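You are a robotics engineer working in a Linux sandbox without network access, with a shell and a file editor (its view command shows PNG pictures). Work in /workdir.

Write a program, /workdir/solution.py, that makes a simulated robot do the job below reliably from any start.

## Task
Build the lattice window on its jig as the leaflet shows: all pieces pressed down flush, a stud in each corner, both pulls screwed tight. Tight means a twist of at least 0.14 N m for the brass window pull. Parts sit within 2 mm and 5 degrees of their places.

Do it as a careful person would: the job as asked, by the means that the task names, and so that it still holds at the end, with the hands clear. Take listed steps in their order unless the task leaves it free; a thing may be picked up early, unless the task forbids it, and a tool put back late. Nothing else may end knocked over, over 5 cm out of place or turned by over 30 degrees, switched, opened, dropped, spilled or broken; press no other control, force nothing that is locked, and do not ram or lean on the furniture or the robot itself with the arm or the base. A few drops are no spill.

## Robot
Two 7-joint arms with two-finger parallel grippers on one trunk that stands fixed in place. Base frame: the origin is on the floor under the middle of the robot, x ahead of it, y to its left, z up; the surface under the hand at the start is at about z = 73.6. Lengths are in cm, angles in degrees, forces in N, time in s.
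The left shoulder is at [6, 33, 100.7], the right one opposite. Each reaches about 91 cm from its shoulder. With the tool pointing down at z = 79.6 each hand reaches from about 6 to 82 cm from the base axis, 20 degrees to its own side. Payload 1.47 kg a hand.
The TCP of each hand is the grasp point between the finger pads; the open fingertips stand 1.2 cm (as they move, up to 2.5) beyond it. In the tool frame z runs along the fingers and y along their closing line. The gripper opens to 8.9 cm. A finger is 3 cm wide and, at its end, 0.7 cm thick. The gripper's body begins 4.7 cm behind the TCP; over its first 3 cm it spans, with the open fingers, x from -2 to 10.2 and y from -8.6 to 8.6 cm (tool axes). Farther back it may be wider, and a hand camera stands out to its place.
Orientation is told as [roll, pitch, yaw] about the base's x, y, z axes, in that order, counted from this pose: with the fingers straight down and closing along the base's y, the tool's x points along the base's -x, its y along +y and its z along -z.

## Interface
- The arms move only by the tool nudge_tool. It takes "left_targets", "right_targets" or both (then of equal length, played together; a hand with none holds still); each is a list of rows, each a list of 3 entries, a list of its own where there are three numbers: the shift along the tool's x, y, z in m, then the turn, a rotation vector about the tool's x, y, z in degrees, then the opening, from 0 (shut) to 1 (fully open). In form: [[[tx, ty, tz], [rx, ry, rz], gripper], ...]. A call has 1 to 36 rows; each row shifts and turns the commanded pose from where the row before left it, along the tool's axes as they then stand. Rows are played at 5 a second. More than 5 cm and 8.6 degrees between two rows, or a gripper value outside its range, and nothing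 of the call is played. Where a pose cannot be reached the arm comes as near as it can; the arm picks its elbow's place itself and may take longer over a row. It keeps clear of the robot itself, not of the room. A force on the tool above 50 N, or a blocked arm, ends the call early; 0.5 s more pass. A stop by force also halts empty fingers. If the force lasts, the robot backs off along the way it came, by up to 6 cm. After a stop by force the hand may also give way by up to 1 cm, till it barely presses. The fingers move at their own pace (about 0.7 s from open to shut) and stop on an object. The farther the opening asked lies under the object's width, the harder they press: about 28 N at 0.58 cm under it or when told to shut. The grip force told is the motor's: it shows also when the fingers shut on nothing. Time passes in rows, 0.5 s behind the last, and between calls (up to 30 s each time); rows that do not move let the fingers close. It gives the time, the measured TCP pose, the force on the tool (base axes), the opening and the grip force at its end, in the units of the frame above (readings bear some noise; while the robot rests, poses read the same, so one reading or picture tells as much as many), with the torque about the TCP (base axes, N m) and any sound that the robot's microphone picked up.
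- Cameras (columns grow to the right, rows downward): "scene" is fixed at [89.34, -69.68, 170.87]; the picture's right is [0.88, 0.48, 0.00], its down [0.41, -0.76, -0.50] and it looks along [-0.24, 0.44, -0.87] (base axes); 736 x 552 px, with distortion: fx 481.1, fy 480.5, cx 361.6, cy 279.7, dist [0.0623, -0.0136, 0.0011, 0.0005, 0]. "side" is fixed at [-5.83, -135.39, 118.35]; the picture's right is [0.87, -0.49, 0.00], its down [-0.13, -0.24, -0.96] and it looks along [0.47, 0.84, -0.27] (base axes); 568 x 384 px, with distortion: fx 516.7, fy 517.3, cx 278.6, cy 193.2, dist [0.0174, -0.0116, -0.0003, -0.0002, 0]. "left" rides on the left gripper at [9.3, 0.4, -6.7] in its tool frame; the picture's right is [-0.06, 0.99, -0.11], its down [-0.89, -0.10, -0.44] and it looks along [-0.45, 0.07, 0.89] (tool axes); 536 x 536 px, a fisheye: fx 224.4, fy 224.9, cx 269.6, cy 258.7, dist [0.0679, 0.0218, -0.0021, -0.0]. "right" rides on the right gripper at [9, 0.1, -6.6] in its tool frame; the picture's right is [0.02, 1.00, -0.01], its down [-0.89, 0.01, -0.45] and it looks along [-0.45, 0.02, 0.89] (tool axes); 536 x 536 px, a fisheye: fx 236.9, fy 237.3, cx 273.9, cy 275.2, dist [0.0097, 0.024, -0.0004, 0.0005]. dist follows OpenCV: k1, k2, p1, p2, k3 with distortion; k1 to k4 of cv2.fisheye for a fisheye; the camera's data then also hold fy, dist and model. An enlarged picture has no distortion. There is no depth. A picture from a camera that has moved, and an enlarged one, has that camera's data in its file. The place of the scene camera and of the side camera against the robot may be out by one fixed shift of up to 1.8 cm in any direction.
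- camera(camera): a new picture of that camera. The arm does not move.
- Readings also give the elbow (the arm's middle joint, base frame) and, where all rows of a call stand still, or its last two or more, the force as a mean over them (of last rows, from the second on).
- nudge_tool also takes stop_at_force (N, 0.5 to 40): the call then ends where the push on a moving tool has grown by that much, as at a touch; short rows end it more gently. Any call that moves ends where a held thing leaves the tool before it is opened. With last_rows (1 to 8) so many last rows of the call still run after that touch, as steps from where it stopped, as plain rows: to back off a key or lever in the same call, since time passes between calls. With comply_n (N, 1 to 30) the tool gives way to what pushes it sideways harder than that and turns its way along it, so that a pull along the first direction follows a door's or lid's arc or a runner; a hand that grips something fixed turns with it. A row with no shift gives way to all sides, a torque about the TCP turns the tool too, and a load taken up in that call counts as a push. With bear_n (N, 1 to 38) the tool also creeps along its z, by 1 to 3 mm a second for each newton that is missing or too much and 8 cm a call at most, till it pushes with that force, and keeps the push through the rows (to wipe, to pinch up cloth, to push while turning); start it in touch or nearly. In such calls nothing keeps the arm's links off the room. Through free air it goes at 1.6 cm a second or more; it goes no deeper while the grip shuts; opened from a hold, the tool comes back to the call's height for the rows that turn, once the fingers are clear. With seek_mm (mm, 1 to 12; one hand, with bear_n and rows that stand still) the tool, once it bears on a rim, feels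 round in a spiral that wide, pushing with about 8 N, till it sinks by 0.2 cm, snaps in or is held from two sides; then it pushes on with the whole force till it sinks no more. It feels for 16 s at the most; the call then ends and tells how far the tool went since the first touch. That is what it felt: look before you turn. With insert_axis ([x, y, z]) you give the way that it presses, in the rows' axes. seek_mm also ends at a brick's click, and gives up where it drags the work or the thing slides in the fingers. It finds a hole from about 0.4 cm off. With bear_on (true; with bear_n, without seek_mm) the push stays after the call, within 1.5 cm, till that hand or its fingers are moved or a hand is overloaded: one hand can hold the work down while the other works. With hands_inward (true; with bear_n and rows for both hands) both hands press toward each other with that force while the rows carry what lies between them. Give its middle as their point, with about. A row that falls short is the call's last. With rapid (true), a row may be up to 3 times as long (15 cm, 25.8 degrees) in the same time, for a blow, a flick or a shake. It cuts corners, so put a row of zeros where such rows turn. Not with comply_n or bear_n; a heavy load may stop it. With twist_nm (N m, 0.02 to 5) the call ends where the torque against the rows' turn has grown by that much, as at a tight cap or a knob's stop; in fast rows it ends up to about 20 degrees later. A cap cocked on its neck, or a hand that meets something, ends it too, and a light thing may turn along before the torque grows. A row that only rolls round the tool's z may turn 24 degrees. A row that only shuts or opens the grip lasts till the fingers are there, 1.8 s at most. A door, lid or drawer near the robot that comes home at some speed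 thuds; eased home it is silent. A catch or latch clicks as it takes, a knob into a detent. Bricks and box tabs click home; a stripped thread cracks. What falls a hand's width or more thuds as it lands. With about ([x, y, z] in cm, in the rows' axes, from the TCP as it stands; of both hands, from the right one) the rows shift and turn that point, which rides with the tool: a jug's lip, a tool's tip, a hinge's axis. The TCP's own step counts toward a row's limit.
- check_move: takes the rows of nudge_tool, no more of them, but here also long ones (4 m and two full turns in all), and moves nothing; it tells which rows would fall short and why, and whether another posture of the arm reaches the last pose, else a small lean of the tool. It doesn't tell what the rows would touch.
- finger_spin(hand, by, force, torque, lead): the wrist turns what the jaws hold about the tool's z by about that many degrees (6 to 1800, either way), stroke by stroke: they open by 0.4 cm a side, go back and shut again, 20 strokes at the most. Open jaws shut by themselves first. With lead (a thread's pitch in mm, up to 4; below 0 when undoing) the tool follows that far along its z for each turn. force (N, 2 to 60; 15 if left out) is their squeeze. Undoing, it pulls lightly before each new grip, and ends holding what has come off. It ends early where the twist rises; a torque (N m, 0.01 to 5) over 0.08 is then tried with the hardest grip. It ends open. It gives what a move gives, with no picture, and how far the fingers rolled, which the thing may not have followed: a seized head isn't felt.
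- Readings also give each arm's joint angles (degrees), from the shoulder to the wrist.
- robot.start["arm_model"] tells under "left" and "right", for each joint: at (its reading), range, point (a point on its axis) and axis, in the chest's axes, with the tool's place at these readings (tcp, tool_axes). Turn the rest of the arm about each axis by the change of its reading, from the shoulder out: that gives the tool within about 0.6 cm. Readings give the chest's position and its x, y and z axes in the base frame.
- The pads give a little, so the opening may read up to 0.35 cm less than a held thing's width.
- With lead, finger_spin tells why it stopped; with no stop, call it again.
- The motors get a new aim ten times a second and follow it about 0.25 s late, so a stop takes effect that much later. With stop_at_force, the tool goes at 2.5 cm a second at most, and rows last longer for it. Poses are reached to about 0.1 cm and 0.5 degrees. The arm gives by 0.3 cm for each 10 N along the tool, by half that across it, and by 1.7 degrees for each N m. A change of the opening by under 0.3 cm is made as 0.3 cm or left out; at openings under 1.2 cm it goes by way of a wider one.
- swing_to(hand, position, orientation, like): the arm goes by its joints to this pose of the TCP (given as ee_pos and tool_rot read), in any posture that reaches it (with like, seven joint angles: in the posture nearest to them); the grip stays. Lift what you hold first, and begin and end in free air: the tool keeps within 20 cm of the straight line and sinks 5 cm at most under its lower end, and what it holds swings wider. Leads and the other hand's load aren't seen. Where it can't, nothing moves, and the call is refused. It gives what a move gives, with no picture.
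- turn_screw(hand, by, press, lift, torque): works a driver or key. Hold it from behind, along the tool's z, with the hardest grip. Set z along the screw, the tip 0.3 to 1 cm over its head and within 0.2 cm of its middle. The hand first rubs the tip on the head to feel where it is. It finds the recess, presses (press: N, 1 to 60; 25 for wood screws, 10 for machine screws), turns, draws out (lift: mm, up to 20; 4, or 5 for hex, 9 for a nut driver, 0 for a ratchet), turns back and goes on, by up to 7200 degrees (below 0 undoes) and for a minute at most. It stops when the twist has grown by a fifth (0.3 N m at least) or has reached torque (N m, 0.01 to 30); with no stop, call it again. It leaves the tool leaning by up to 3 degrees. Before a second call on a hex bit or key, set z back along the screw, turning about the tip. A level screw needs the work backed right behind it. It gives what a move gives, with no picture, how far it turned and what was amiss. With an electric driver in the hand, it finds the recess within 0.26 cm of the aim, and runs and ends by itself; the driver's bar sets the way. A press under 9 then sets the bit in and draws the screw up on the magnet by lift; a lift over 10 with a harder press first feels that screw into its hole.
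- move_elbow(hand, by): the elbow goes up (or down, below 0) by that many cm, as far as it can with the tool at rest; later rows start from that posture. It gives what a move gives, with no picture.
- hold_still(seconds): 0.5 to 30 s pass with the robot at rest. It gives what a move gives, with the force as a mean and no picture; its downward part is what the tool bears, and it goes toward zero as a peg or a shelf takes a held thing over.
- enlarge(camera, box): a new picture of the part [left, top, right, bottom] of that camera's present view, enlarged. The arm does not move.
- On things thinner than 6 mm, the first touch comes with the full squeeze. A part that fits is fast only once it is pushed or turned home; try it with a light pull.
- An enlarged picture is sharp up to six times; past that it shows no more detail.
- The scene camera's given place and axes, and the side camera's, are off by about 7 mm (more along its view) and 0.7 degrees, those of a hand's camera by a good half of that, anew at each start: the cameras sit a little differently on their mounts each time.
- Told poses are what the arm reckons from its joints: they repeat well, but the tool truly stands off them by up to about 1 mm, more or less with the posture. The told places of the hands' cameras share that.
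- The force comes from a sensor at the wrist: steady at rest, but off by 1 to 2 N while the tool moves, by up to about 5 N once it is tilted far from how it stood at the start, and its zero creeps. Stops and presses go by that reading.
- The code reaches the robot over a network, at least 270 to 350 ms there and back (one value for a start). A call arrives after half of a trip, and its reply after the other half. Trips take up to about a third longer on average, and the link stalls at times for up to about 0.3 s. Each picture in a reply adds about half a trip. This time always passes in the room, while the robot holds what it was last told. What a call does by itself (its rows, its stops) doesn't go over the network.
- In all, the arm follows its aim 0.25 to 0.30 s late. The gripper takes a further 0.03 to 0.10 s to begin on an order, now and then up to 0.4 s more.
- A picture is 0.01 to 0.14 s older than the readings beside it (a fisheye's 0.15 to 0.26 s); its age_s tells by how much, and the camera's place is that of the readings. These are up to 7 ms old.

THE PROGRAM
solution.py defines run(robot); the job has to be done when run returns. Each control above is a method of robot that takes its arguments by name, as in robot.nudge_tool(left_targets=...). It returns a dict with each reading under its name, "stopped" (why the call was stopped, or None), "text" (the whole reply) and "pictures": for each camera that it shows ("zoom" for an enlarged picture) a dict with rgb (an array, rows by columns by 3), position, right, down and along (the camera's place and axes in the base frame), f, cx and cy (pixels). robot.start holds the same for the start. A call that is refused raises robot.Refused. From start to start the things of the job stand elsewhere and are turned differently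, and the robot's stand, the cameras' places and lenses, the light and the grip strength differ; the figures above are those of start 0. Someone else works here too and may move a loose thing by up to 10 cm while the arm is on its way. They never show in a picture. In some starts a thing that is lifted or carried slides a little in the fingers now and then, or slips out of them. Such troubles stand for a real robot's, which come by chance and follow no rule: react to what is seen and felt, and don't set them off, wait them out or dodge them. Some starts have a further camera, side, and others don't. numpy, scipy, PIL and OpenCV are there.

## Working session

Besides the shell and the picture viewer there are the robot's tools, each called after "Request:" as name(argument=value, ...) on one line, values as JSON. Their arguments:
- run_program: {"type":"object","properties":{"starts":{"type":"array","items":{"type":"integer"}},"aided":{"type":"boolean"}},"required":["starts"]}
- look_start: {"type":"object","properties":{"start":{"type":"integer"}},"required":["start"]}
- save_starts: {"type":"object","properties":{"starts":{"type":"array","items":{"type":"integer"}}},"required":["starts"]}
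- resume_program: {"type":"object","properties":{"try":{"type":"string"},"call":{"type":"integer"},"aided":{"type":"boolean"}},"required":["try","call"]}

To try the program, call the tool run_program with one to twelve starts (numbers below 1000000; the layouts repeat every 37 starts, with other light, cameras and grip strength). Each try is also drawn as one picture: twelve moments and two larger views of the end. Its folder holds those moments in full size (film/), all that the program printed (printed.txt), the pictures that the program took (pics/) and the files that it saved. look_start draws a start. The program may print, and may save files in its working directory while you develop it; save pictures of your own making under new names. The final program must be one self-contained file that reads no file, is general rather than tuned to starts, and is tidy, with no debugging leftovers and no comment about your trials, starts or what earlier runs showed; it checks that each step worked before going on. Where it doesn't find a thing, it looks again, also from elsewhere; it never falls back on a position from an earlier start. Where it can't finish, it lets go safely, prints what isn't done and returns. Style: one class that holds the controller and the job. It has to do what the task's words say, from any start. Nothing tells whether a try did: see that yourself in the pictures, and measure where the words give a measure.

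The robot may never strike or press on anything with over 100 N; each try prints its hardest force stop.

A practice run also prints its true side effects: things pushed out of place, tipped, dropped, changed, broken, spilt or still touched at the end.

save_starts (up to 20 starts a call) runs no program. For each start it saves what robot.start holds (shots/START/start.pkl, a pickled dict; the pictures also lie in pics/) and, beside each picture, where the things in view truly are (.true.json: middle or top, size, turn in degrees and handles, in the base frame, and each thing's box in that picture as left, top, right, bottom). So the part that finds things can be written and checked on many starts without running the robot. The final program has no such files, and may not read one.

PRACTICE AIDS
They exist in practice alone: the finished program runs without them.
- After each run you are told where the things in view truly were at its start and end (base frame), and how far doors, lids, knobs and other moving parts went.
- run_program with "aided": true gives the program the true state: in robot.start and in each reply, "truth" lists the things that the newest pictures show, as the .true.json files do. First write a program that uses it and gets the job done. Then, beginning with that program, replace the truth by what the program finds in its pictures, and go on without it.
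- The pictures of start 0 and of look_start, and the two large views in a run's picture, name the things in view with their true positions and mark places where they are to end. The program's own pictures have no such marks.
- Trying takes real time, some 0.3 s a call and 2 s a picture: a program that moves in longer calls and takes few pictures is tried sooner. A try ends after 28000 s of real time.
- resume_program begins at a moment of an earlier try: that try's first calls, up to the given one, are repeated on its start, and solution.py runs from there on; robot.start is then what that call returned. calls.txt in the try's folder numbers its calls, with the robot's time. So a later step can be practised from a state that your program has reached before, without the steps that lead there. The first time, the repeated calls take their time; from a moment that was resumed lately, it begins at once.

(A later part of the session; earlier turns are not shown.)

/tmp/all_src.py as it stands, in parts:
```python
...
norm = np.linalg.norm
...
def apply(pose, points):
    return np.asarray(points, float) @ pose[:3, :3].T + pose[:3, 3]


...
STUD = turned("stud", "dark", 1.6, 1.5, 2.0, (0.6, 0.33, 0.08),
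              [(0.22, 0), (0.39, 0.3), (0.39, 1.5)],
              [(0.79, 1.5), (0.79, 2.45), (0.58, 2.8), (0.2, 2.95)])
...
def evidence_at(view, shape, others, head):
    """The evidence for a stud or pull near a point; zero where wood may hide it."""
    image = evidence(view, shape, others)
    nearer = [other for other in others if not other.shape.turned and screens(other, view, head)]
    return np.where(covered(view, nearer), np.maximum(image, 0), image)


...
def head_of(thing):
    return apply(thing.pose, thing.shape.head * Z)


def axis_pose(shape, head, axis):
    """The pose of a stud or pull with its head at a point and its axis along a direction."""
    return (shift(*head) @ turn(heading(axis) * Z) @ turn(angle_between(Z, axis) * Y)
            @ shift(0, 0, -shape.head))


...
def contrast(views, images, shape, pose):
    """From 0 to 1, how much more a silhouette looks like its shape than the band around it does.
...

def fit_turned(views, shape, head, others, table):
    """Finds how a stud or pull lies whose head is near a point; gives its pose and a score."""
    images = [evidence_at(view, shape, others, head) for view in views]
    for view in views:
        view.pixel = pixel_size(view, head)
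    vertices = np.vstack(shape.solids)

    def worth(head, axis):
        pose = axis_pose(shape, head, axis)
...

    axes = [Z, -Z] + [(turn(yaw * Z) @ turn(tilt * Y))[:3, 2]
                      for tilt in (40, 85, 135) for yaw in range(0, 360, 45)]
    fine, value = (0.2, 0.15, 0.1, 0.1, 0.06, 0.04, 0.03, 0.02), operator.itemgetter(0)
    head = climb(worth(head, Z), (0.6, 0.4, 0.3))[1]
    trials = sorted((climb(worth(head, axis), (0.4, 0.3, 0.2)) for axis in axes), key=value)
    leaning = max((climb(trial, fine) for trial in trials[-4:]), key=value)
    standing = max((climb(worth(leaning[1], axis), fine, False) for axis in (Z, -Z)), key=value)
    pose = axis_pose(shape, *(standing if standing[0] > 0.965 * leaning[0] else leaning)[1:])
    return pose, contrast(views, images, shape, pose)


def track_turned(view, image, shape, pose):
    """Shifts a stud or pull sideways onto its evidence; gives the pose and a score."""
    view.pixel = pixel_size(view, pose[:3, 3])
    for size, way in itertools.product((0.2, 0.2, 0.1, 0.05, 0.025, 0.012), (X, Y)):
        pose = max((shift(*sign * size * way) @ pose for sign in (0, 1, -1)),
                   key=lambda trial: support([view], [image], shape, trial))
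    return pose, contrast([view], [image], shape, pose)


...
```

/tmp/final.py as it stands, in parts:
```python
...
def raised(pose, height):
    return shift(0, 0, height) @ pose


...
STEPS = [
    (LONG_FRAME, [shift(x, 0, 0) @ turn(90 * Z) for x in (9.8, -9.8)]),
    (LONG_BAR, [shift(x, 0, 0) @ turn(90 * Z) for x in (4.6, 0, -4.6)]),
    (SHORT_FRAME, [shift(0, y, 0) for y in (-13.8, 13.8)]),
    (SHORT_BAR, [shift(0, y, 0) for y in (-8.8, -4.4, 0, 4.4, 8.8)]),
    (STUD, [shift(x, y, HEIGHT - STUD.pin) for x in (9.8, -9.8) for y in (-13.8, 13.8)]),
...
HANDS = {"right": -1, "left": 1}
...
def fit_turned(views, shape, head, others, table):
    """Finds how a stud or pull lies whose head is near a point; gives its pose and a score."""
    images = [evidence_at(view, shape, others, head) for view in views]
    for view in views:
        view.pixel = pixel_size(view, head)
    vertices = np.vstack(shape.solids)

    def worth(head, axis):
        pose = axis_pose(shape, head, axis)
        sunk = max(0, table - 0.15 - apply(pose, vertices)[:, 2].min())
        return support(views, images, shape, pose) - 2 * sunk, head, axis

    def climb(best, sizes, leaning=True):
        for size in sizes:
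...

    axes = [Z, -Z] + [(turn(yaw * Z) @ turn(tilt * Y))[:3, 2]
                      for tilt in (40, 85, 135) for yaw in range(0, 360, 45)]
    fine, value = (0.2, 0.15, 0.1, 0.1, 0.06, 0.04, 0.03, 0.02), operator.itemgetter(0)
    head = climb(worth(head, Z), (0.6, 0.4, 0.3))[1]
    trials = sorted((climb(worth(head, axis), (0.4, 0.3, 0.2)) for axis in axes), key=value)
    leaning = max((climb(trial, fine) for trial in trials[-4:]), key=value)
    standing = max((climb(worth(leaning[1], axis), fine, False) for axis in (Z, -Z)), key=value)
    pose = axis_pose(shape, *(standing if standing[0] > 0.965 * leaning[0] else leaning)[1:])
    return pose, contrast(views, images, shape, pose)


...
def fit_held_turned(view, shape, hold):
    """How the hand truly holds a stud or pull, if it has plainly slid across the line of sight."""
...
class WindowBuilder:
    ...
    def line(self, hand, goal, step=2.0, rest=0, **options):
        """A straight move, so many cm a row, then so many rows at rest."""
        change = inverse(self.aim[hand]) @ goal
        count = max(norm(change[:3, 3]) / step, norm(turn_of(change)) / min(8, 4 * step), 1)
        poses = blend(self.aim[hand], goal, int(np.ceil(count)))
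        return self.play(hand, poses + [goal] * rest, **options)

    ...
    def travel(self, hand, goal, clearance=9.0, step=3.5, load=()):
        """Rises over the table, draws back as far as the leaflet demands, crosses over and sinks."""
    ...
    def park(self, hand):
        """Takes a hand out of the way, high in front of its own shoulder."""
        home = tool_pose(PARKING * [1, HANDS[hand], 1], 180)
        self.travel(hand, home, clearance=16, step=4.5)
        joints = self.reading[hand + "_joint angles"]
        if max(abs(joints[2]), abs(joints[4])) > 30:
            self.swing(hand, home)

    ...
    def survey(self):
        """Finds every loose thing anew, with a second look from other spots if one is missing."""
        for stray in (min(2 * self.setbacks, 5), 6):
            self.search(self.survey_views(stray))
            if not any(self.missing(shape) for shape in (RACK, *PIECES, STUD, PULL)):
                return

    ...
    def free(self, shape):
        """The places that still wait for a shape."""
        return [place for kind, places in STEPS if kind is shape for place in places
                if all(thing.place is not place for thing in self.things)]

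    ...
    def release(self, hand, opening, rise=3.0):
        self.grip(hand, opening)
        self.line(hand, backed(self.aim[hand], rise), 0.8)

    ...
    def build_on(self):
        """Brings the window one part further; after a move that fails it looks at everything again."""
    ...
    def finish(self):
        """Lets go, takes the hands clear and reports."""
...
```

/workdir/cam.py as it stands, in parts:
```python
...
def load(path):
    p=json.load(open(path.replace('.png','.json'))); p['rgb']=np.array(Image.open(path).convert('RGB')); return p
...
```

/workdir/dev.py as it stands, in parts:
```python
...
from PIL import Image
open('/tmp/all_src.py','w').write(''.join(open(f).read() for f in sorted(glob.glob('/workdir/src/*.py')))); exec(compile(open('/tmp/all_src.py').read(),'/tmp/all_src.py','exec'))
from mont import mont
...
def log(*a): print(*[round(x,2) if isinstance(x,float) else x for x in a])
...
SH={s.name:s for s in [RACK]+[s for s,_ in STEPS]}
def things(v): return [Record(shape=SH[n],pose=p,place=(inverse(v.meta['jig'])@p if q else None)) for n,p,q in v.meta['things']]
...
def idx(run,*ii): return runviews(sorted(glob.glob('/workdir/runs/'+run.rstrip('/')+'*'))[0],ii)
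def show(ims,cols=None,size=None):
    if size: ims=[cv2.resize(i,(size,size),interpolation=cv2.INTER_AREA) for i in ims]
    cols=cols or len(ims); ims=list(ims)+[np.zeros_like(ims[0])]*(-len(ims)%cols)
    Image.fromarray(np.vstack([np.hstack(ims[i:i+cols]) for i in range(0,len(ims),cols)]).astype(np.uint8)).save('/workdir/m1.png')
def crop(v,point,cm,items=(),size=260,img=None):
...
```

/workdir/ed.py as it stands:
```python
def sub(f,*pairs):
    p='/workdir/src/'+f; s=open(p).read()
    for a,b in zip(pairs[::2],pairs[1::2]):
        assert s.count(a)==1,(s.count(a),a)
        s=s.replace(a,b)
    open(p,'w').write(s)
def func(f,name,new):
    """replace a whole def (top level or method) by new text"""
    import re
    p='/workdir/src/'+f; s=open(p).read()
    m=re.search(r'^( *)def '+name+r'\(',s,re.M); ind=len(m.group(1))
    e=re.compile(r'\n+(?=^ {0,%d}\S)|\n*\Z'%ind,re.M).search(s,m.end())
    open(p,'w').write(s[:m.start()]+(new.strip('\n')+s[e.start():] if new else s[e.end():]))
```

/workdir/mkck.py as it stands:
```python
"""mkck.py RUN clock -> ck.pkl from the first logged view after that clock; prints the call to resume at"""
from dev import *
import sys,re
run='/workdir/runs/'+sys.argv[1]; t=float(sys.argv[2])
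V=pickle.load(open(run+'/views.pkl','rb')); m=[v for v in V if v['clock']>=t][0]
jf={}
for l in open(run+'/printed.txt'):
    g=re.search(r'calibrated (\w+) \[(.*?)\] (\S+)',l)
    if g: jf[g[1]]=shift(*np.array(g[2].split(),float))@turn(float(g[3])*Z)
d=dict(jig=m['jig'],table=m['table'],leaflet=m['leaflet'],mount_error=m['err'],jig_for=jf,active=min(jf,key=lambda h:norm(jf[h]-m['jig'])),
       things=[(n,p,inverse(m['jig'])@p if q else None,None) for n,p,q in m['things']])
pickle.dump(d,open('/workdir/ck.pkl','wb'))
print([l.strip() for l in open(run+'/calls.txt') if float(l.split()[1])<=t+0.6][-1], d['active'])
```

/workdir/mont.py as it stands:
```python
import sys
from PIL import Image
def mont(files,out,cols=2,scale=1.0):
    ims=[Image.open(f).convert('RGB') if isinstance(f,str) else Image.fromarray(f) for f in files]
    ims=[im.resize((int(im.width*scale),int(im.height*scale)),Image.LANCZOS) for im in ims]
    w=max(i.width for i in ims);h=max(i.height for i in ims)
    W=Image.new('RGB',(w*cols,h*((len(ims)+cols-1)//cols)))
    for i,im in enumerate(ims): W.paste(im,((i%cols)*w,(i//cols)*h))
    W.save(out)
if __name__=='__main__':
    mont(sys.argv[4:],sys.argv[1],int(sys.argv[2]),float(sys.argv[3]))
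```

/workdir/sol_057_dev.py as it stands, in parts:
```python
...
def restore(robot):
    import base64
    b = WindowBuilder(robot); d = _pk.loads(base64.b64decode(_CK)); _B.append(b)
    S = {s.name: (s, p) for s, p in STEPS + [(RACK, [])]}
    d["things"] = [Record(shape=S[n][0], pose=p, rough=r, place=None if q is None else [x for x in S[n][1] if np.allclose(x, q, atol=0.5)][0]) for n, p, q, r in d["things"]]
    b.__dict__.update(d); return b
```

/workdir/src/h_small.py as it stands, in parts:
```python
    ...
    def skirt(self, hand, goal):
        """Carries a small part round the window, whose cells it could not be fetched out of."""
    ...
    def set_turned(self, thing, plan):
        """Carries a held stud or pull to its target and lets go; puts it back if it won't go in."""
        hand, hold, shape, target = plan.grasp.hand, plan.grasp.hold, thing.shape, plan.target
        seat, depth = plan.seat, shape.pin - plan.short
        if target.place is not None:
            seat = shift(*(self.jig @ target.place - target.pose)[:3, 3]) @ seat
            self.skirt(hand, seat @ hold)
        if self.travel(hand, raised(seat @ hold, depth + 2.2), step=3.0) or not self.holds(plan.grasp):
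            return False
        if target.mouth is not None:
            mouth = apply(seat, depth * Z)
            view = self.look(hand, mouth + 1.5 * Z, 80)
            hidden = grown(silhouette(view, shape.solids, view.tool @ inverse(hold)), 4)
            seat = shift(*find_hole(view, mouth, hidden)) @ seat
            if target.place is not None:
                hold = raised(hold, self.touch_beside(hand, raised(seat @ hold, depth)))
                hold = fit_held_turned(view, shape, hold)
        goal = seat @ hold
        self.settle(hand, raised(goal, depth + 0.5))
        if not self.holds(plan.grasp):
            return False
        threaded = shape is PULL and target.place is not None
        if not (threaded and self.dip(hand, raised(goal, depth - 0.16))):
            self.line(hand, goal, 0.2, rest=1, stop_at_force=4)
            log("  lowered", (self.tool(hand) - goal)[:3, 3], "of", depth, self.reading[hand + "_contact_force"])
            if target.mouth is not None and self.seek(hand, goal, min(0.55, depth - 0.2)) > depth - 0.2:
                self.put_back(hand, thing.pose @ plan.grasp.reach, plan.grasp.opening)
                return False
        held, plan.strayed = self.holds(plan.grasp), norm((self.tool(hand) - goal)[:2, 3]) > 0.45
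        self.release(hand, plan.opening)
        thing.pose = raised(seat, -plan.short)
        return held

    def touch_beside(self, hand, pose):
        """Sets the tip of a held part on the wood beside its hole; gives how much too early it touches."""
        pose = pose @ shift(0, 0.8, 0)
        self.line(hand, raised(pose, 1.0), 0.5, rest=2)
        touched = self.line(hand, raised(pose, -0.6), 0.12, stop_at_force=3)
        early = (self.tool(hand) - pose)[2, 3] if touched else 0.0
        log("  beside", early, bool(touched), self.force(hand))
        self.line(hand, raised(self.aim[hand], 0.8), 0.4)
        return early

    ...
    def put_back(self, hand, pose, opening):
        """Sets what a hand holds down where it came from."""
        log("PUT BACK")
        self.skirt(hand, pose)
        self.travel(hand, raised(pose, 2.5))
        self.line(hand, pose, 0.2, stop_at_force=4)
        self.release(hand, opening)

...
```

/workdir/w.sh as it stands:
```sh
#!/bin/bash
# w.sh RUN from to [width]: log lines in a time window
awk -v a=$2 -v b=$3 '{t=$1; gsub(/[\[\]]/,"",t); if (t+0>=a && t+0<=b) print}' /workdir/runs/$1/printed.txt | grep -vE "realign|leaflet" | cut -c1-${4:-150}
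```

```bash
cd /workdir && cat > t34.py <<'E'
from dev import *
ims=[]
for i,head in ((23,[42.6,-14.2,1.14]),(32,[46.09,9.46,1.89])):
    V=idx('067_start27',i,i+1,i+2); T=things(V[0]); tb=V[0].meta['table']; h=np.array(head)+tb*Z
    pose,s=fit_turned(V,STUD,h,T,tb); print(apply(pose,2*Z)-tb*Z,pose[:3,2],s)
    for v in V: ims.append(crop(v,h,3,[(STUD.solids,pose)],240,v.rgb*1.5))
    for v in V: ims.append(crop(v,h,3,[(STUD.solids,pose)],240,np.dstack([127+127*evidence_at(v,STUD,T,h)]*3)))
show(ims,6)
E
python3 t34.py
```

```text
[ 42.6 -14.2   1.1] [ 0.17 -0.83  0.53] 0.8048588888662043
[46.09  9.44  1.91] [-0.77 -0.16  0.61] 0.7362092610387329
```

View /workdir/m1.png

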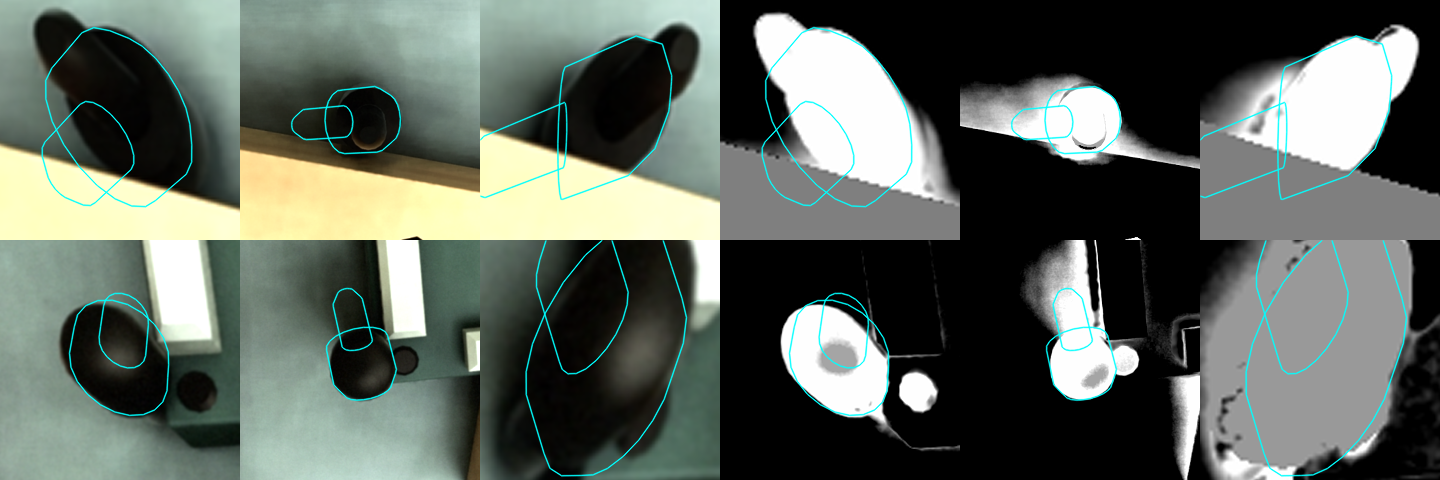

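```bash
cd /workdir; grep -H "inspect \(stud\|pull\)" runs/0[4-6]*/printed.txt | python3 -c "
import sys,re
n=0
for l in sys.stdin:
    g=re.match(r'runs/(\S+)/printed.txt:\[(\d+)\] inspect (\w+) \[(.*?)\] \[(.*?)\] (\S+) views (\d+)',l)
    if not g or float(g[6])<0.7: continue
    n+=1; z=float(g[5].split()[2])
    if (0.3<z<0.995 or -0.995<z<-0.12) and '131' not in g[1]: print(g[1],g[2],g[3],g[7],*g[4].split(),z,g[6])
print(n,file=sys.stderr)
" > mid.txt; wc -l mid.txt; cat > t35.py <<'E'
from dev import *
import dev, inspect as _i
src=open('/tmp/all_src.py').read(); s=src[src.index('def fit_turned'):src.index('def track_turned')]
s=s.replace("    pose = axis_pose(shape, *(standing","    global LAST; LAST=[(round(t[0]/leaning[0],2),t[1]-table*Z,round(t[2][2],2),round(contrast(views,images,shape,axis_pose(shape,*t[1:])),2)) for t in (leaning,standing)]\n    pose = axis_pose(shape, *(standing")
exec(s)
for l in open('mid.txt'):
    r,t,n,i,x,y,z,az,sc=l.split(); i=int(i)
    try: V=idx(r,i,i+1,i+2)
    except Exception as e: print(r,'n/a'); continue
    tb=V[0].meta['table']; h=np.array([x,y,z],float)+tb*Z
    T=[o for o in things(V[0]) if not(o.shape is SH[n] and norm(head_of(o)-h)<2)]
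    fit_turned(V,SH[n],h,T,tb); a,b=LAST
    print(r,t,n,i,a[1],'z',a[2],a[3],'| stand ratio',b[0],'h %.2f'%b[1][2],b[2],b[3])
E
timeout 550 python3 t35.py
```

```text
33 mid.txt
040_start37 135 pull 20 [57.08  9.61  2.29] z 0.9 0.96 | stand ratio 0.92 h 2.20 1.0 0.89
040_start45 114 pull 17 [ 71.68 -43.78   1.26] z -0.75 0.94 | stand ratio 0.83 h 1.26 -1.0 0.77
044_start43 172 stud 32 [55.55 21.73  0.95] z -0.89 0.88 | stand ratio 0.82 h 0.85 -1.0 0.78
044_start43 368 stud 75 [55.05 20.42  0.91] z -0.94 0.82 | stand ratio 0.88 h 0.81 -1.0 0.77
044_start48 153 stud 26 [36.6  12.73  1.99] z 1.0 0.85 | stand ratio 1.0 h 1.99 1.0 0.85
044_start48 254 stud 51 [36.63 12.73  2.13] z 1.0 0.84 | stand ratio 1.01 h 2.04 1.0 0.86
044_start48 1196 stud 142 [36.63 12.76  1.98] z 1.0 0.86 | stand ratio 0.99 h 2.00 1.0 0.85
044_start48 1298 stud 167 [36.62 12.76  1.99] z 1.0 0.85 | stand ratio 1.0 h 1.99 1.0 0.85
044_start48 1398 stud 192 [36.61 12.76  1.96] z 1.0 0.86 | stand ratio 1.0 h 1.96 1.0 0.86
044_start48 1526 stud 223 [36.57 12.65  2.35] z -0.84 0.73 | stand ratio 0.95 h 2.10 1.0 0.85
044_start48 1633 stud 251 [36.62 12.73  2.02] z 1.0 0.85 | stand ratio 1.0 h 2.02 1.0 0.85
047_start23 498 pull 77 [51.13  7.4   1.8 ] z 0.57 0.96 | stand ratio 0.84 h 1.12 -1.0 0.82
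047_start74 130 pull 20 [57.17  9.71  2.3 ] z 0.92 0.95 | stand ratio 0.93 h 2.21 1.0 0.89
050_start26 1305 stud 138 [ 79.79 -12.89   4.43] z 0.96 0.94 | stand ratio 0.9 h 4.37 1.0 0.86
053_start80 158 stud 29 [55.62 21.85  1.01] z -0.89 0.89 | stand ratio 0.83 h 0.88 -1.0 0.78
053_start82 116 pull 17 [ 71.7  -43.8    1.27] z -0.75 0.95 | stand ratio 0.83 h 1.17 -1.0 0.77
057_start111 141 pull 20 [57.18  9.68  2.27] z 0.93 0.95 | stand ratio 0.93 h 2.20 1.0 0.9
057_start112 252 pull 38 [48.52  0.85  3.89] z 0.98 0.71 | stand ratio 1.14 h 3.89 1.0 0.7
057_start128 199 stud 35 [ 53.44 -20.84   0.96] z -0.33 0.72 | stand ratio 0.55 h 0.81 -1.0 0.66
059_start117 151 stud 26 [55.62 21.76  0.92] z -0.89 0.89 | stand ratio 0.84 h 0.82 -1.0 0.79
059_start119 135 pull 20 [ 71.7  -43.68   1.21] z -0.76 0.95 | stand ratio 0.84 h 1.15 -1.0 0.77
059_start122 373 pull 68 [47.04 -0.95  1.96] z 0.75 0.93 | stand ratio 0.88 h 1.26 -1.0 0.81
061_start130 345 stud 72 [51.36 -2.77  0.8 ] z -0.14 0.76 | stand ratio 0.63 h 0.80 -1.0 0.63
061_start130 974 stud 184 [61.76 26.88  0.83] z 0.01 0.73 | stand ratio 0.67 h 0.80 -1.0 0.52
064_start148 136 pull 20 [57.24  9.69  2.31] z 0.91 0.95 | stand ratio 0.92 h 1.61 -1.0 0.89
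064_start154 152 stud 23 [55.61 21.77  0.93] z -0.89 0.87 | stand ratio 0.83 h 0.83 -1.0 0.76
064_start156 133 pull 20 [ 71.78 -43.64   1.25] z -0.77 0.94 | stand ratio 0.85 h 1.21 -1.0 0.78
067_start27 168 stud 23 [ 42.6 -14.2   1.1] z 0.53 0.8 | stand ratio 0.95 h 0.90 -1.0 0.81
067_start27 211 stud 32 [46.09  9.44  1.91] z 0.61 0.74 | stand ratio 0.91 h 1.95 1.0 0.76
067_start27 293 stud 51 [46.09  9.45  1.98] z 0.51 0.72 | stand ratio 0.89 h 1.98 1.0 0.74
067_start27 302 stud 54 [46.07  9.46  1.98] z 0.67 0.75 | stand ratio 0.96 h 2.04 1.0 0.78
067_start27 315 stud 57 [46.09  9.44  1.94] z 0.69 0.75 | stand ratio 0.89 h 2.04 1.0 0.74
067_start27 325 stud 60 [46.07  9.46  1.96] z 0.67 0.77 | stand ratio 0.94 h 2.02 1.0 0.781046
```

```bash
cd /workdir && cat > /tmp/e.py <<'E'
from ed import *
sub('d_finding.py','''    """Finds how a stud or pull lies whose head is near a point; gives its pose and a score."""
''','''    """Finds how a stud or pull lies whose head is near a point; gives its pose and a score.

    A shadow can pass for a pin, so it counts as standing unless leaning fits plainly better.
    """
''',
'''    pose = axis_pose(shape, *(standing if standing[0] > 0.965 * leaning[0] else leaning)[1:])
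    return pose, contrast(views, images, shape, pose)
''','''    poses = [axis_pose(shape, *trial[1:]) for trial in (leaning, standing)]
    scores = [contrast(views, images, shape, pose) for pose in poses]
    stands = int(standing[0] > (0.8 if scores[1] > scores[0] - 0.025 else 0.965) * leaning[0])
    return poses[stands], scores[stands]
''')
sub('h_small.py','''                hold = raised(hold, self.touch_beside(hand, raised(seat @ hold, depth)))
                hold = fit_held_turned(view, shape, hold)
''','''                early = self.touch_beside(hand, raised(seat @ hold, depth))
                if early < -0.3:
                    return self.put_back(thing, plan.grasp)
                hold = fit_held_turned(view, shape, raised(hold, early))
''',
'''                self.put_back(hand, thing.pose @ plan.grasp.reach, plan.grasp.opening)
                return False
''','''                return self.put_back(thing, plan.grasp)
''',
'''        """Carries a held stud or pull to its target and lets go; puts it back if it won't go in."""
''','''        """Carries a held stud or pull to its target and lets go.

        It is put back if its pin isn't felt to point down, or won't go in.
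        """
''',
"if touched else 0.0","if touched else -np.inf")
func('h_small.py','put_back','''    def put_back(self, thing, grasp):
        """Sets a held thing down where it came from, and reports that failure."""
        log("PUT BACK")
        hand, pose = grasp.hand, thing.pose @ grasp.reach
        self.skirt(hand, pose)
        self.travel(hand, raised(pose, 2.5))
        self.line(hand, pose, 0.2, stop_at_force=4)
        self.release(hand, grasp.opening)
        return False
''')
E
PYTHONPATH=/workdir python3 /tmp/e.py; sed -n '/def set_turned/,/def move_turned/p' src/h_small.py | grep -v "^        log" | tail -45; python3 final.py
cat > t36.py <<'E'
from dev import *
import subprocess
subprocess.run('python3 mkck.py 067_start27 258',shell=True)
d=pickle.load(open('ck.pkl','rb'))
T=[t for t in d['things'] if t[0] in('stud','rack')]
for s,ps in STEPS[:4]:
    T+=[(s.name,d['jig']@p,p,None) for p in ps]
d['things']=T; d['active']='left'; pickle.dump(d,open('ck.pkl','wb'))
print([(t[1][:3,3],t[1][:3,2]) for t in T if t[0]=='stud'])
E
python3 t36.py; cat > x_go.py <<'E'


def run(robot):
    b = restore(robot)
    for hand in HANDS:
        b.park(hand)
    b.survey()
    while b.free(STUD) and b.build_on():
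        pass
    b.finish()
E
./build.sh x_go.py ck.pkl
```

```text
                hold = fit_held_turned(view, shape, raised(hold, early))
        goal = seat @ hold
        self.settle(hand, raised(goal, depth + 0.5))
        if not self.holds(plan.grasp):
            return False
        threaded = shape is PULL and target.place is not None
        if not (threaded and self.dip(hand, raised(goal, depth - 0.16))):
            self.line(hand, goal, 0.2, rest=1, stop_at_force=4)
            log("  lowered", (self.tool(hand) - goal)[:3, 3], "of", depth, self.reading[hand + "_contact_force"])
            if target.mouth is not None and self.seek(hand, goal, min(0.55, depth - 0.2)) > depth - 0.2:
                return self.put_back(thing, plan.grasp)
        held, plan.strayed = self.holds(plan.grasp), norm((self.tool(hand) - goal)[:2, 3]) > 0.45
        self.release(hand, plan.opening)
        thing.pose = raised(seat, -plan.short)
        return held

    def touch_beside(self, hand, pose):
        """Sets the tip of a held part on the wood beside its hole; gives how much too early it touches."""
        pose = pose @ shift(0, 0.8, 0)
        self.line(hand, raised(pose, 1.0), 0.5, rest=2)
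        touched = self.line(hand, raised(pose, -0.6), 0.12, stop_at_force=3)
        early = (self.tool(hand) - pose)[2, 3] if touched else -np.inf
        self.line(hand, raised(self.aim[hand], 0.8), 0.4)
        return early

    def dip(self, hand, pose):
        """Dips the tip of a held pull into its hole; tells whether it met nothing.

        It is best dropped from there: its thread catches with a jerk, which
        a firm grip would pass on to the window.
        """
        idle = self.force(hand)
        stopped = self.line(hand, pose, 0.17, rest=3, stop_at_force=4)
        return not stopped and norm(self.force(hand) - idle) < 1.3

    def put_back(self, thing, grasp):
        """Sets a held thing down where it came from, and reports that failure."""
        hand, pose = grasp.hand, thing.pose @ grasp.reach
        self.skirt(hand, pose)
        self.travel(hand, raised(pose, 2.5))
        self.line(hand, pose, 0.2, stop_at_force=4)
        self.release(hand, grasp.opening)
        return False

    def move_turned(self, thing, plan):
2091 lines; long: []
unused globals []
unknown self attrs set()
139 257.9 s enlarge right
[]
```

Request:
resume_program(try="066_start27", call=623, aided=true)

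```text
start 27: the program ran to its end; ended at 1770 s after 301 calls; force stops 0; side effects: none; picture: runs/068_start27/film.png
truly, at the start (base frame, cm): long frame piece middle [52.5, 14.9, 75.5], turned -1.0 degrees; long frame piece middle [54.6, 19.4, 75.5], turned 1.0 degrees; long lattice bar middle [53.3, 23.5, 75.5], turned -2.0 degrees; long lattice bar middle [60.8, -40.6, 75.5], turned -175.0 degrees; long lattice bar middle [64.2, -56.6, 75.5], turned 20.0 degrees; short frame piece middle [52.9, 28.9, 75.5], turned -179.0 degrees; short frame piece middle [62.2, -46.6, 75.5], turned -169.0 degrees; short lattice bar middle [56.7, -32.5, 75.5], turned 1.0 degrees; short lattice bar middle [63.6, -25.1, 75.5], turned 3.0 degrees; short lattice bar middle [69.8, 41.9, 75.5], turned 16.0 degrees; short lattice bar middle [59.8, -51.7, 75.5], turned 8.0 degrees; short lattice bar middle [56.6, -37.5, 75.5], turned -176.0 degrees; iron corner stud middle [35.8, 2.5, 76.0], turned -13.0 degrees; iron corner stud middle [42.7, -14.3, 76.0], turned 178.0 degrees; iron corner stud middle [45.2, -25.1, 76.0], turned 10.0 degrees; iron corner stud middle [46.1, 9.5, 76.0], turned -97.0 degrees
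truly, at the end (base frame, cm): long frame piece middle [68.3, -5.9, 76.7], turned 93.0 degrees; long frame piece middle [48.7, -7.1, 76.7], turned -87.0 degrees; long lattice bar middle [53.9, -6.8, 76.7], turned 93.0 degrees; long lattice bar middle [58.5, -6.5, 76.7], turned -87.0 degrees; long lattice bar middle [63.1, -6.2, 76.7], turned 93.0 degrees; short frame piece middle [57.7, 7.2, 76.7], turned -177.0 degrees; short frame piece middle [59.4, -20.3, 76.7], turned -177.0 degrees; short lattice bar middle [58.5, -6.5, 76.7], turned 3.0 degrees; short lattice bar middle [58.3, -2.1, 76.7], turned 4.0 degrees; short lattice bar middle [58.0, 2.3, 76.7], turned 4.0 degrees; short lattice bar middle [59.1, -15.3, 76.7], turned 3.0 degrees; short lattice bar middle [58.8, -10.9, 76.7], turned -176.0 degrees; iron corner stud middle [69.2, -19.7, 77.4], turned 174.0 degrees; iron corner stud middle [47.9, 6.7, 77.4], turned 101.0 degrees; iron corner stud middle [49.6, -20.9, 77.4], turned 13.0 degrees; iron corner stud middle [67.5, 7.9, 77.4], turned -62.0 degrees
1 [-0.3, 0.8, 1.1] None
Not built in: 2 x pull.
                                                                                                                                                                                                                                                                                                                                                                                                                                                                                                                                                                                                                                                                                                                                                                                                                                                                                                                                                                                                                                                                                                                                                                                                                                                                                                              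                                                                                                                                                                                                                                                                                                                                                                                                                                                                                                                                                                                                                                                                                                                                                                                                                                                                                                                                                                                                                                                                                                                                                                                                                                    .
```

```bash
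cd /workdir && cp final_candidate.py solution.py; ./w.sh 068_start27 0 5000 160 | grep -v "elbow\|  wood\|coarse\|realign\|  hole\|in hand" | head -80
```

```text
[1239] inspect pull [ 60.74 -44.01   1.28] [ 0.23 -0.97  0.  ] 0.95 views 10 
[1249] inspect pull [42.39 -0.78  3.85] [0. 0. 1.] 0.83 views 13 
[1264] inspect stud [40.36  6.76  0.83] [-0.24 -0.23 -0.94] 0.88 views 16 
[1276] inspect stud [ 42.61 -14.29   1.04] [ 0.  0. -1.] 0.78 views 19 
[1294] inspect stud [46.    9.46  2.03] [0. 0. 1.] 0.74 views 22 
[1306] inspect stud [ 49.53 -20.97   3.37] [0. 0. 1.] 0.9 views 25 
[1306] survey missing [] views 0
[1306] LODGED stud 0.01 -0.07 -0.29
[1313]   press right [ -9.8  -13.8    3.25] pitch 0.0 proud -0.12 [0.3, 0.3, 1.0] None
[1316] move stud 1.4 from [46.    9.46 76.6 ] [0. 0. 1.] to [67.43  7.82 76.36] [0. 0. 1.] 0.27 3.3
[1316] take stud left [-0.45  0.78  1.4 ] 0 3.3
[1338]   seen [0.02 0.05 0.  ] [0. 0. 0.] 0.8 True
[1344]   seen [-0.02  0.    0.  ] [0. 0. 0.] 0.83 True
[1348]   closed  1.59 [ 0.01  0.01 -0.02]
[1359]   beside -0.01 True [ 0.2 -0.2  0.8]
[1369]   lowered [-0.01  0.01 -0.06] of 1.23 [0.3, 0.5, 0.1]
[1377]   press left [ 9.8  13.8   3.25] pitch 0.0 proud -0.1 [0.2, -0.5, 1.4] None
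[1381] move stud 23.22 from [40.36  6.76 75.56] [-0.24 -0.23 -0.94] to [ 59.88 -29.41  76.03] [ 0.    0.96 -0.28] 0 3.3
[1381] take stud right [-0.6  -0.6   2.31] 14 2.8
[1410]   seen [0.01 0.   0.  ] [ 0.  0. -0.] 0.76 True
[1414]   closed  1.59 [ 0.03 -0.06 -0.06]
[1431]   lowered [-0.02 -0.03 -0.06] of 1.5 [0.0, -0.7, 1.9]
[1446] inspect stud [ 59.78 -27.75   0.75] [ 0.01  1.   -0.03] 0.94 views 35 
[1449] move stud 13.43 from [ 59.78 -27.75  75.4 ] [ 0.01  1.   -0.03] to [ 69.08 -19.73  77.03] [0. 0. 1.] 0.94 3.3
[1449] take stud right [0.07 0.   1.95] 37 3.3
[1468]   closed stopped in row 7 (right hand): the force on the tool changed 1.59 [0.03 0.01 0.16]
[1480]   beside 0.06 True [ 0.1 -0.5  2.6]
[1486]   lowered [0.03 0.02 0.05] of 0.56 [-0.2, -0.7, 1.8]
[1495]   press right [  9.8  -13.8    3.25] pitch 0.0 proud -0.12 [-0.6, 0.1, 1.6] None
[1501] move stud 23.49 from [ 42.61 -14.29  75.55] [ 0.  0. -1.] to [ 59.73 -29.42  76.02] [ 0.    0.96 -0.28] 0 3.3
[1501] take stud right [-0.79 -0.21  2.38] 20 2.15
[1509]   seen [ 0.39 -0.04  0.  ] [0. 0. 0.] 0.66 True
[1515]   seen [ 0.31 -0.17  0.  ] [0. 0. 0.] 0.63 True
[1519]   closed  1.59 [-0.04 -0.01  0.02]
[1535]   STOP stopped in row 1 (right hand): the held thing left the tool; the commanded pose is now the [ 59.72 -28.94   5.38] [ 0.01  0.01 -0.36]
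[1535] SETBACK 1
A move for part 16 failed; looking at everything again.
[1584] inspect stud [ 59.82 -28.77   0.71] [ 0.01  1.   -0.05] 0.94 views 55 
[1584] survey missing [] views 45
[1584] move stud 10.98 from [ 59.82 -28.77  75.41] [ 0.01  1.   -0.05] to [47.86  6.65 77.03] [0. 0. 1.] 0.94 3.3
[1584] take stud left [-0.74  0.    1.48] 63 3.3
[1607]   closed stopped in row 5 (left hand): the force on the tool changed  3.32 [0.1  0.07 1.39]
[1609] SETBACK 2
A move for part 16 failed; looking at everything again.
[1658] inspect stud [ 59.82 -28.76   0.7 ] [ 0.01  1.   -0.06] 0.94 views 70 
[1658] survey missing [] views 60
[1658] move stud 17.59 from [ 59.82 -28.76  75.42] [ 0.01  1.   -0.06] to [50.23 13.88 75.38] [-1.  0.  0.] 0 3.3
[1658] take stud right [0.33 0.   2.03] 1 3.3
[1672]   closed  1.57 [-0.06  0.03 -0.01]
[1685]   lowered [0.08 0.02 0.04] of 1.5 [0.0, 0.3, 0.2]
[1703] inspect stud [48.25 13.92  0.66] [-1.    0.01 -0.03] 0.88 views 75 ALT
[1707] move stud 8.27 from [48.25 13.92 75.4 ] [-1.    0.01 -0.03] to [47.85  6.61 77.04] [0. 0. 1.] 0.94 3.3
[1707] take stud right [-0.74  0.    1.48] 62 3.3
[1724]   closed  1.59 [-0.02 -0.01  0.02]
[1738]   beside 0.05 True [-0.3 -0.6  1.2]
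[1746]   lowered [ 0.05  0.01 -0.03] of 0.56 [-0.2, -0.2, 0.6]
[1758]   press right [-9.8  13.8   3.25] pitch 0.0 proud -0.1 [-0.3, 0.8, 1.1] None
Not built in: 2 x pull.
                                                                                                                                                                
```

```bash
cd /workdir && python3 final.py solution.py && wc -l solution.py && diff solution.py final_candidate.py | head -120
```

```text
2091 lines; long: []
unused globals []
unknown self attrs set()
2090 solution.py
717,720c717
<     """Finds how a stud or pull lies whose head is near a point; gives its pose and a score.
< 
<     A shadow can pass for a pin, so it counts as standing unless leaning fits plainly better.
<     """
---
>     """Finds how a stud or pull lies whose head is near a point; gives its pose and a score."""
750,753c747,748
<     poses = [axis_pose(shape, *trial[1:]) for trial in (leaning, standing)]
<     scores = [contrast(views, images, shape, pose) for pose in poses]
<     stands = int(standing[0] > (0.8 if scores[1] > scores[0] - 0.025 else 0.965) * leaning[0])
<     return poses[stands], scores[stands]
---
>     pose = axis_pose(shape, *(standing if standing[0] > 0.965 * leaning[0] else leaning)[1:])
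>     return pose, contrast(views, images, shape, pose)
1849,1852c1844
<         """Carries a held stud or pull to its target and lets go.
< 
<         It is put back if its pin isn't felt to point down, or won't go in.
<         """
---
>         """Carries a held stud or pull to its target and lets go; puts it back if it won't go in."""
1866,1869c1858,1859
<                 early = self.touch_beside(hand, raised(seat @ hold, depth))
<                 if early < -0.3:
<                     return self.put_back(thing, plan.grasp)
<                 hold = fit_held_turned(view, shape, raised(hold, early))
---
>                 hold = raised(hold, self.touch_beside(hand, raised(seat @ hold, depth)))
>                 hold = fit_held_turned(view, shape, hold)
1878c1868,1869
<                 return self.put_back(thing, plan.grasp)
---
>                 self.put_back(hand, thing.pose @ plan.grasp.reach, plan.grasp.opening)
>                 return False
1889c1880
<         early = (self.tool(hand) - pose)[2, 3] if touched else -np.inf
---
>         early = (self.tool(hand) - pose)[2, 3] if touched else 0.0
1903,1905c1894,1895
<     def put_back(self, thing, grasp):
<         """Sets a held thing down where it came from, and reports that failure."""
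<         hand, pose = grasp.hand, thing.pose @ grasp.reach
---
>     def put_back(self, hand, pose, opening):
>         """Sets what a hand holds down where it came from."""
1909,1910c1899
<         self.release(hand, grasp.opening)
<         return False
---
>         self.release(hand, opening)
```

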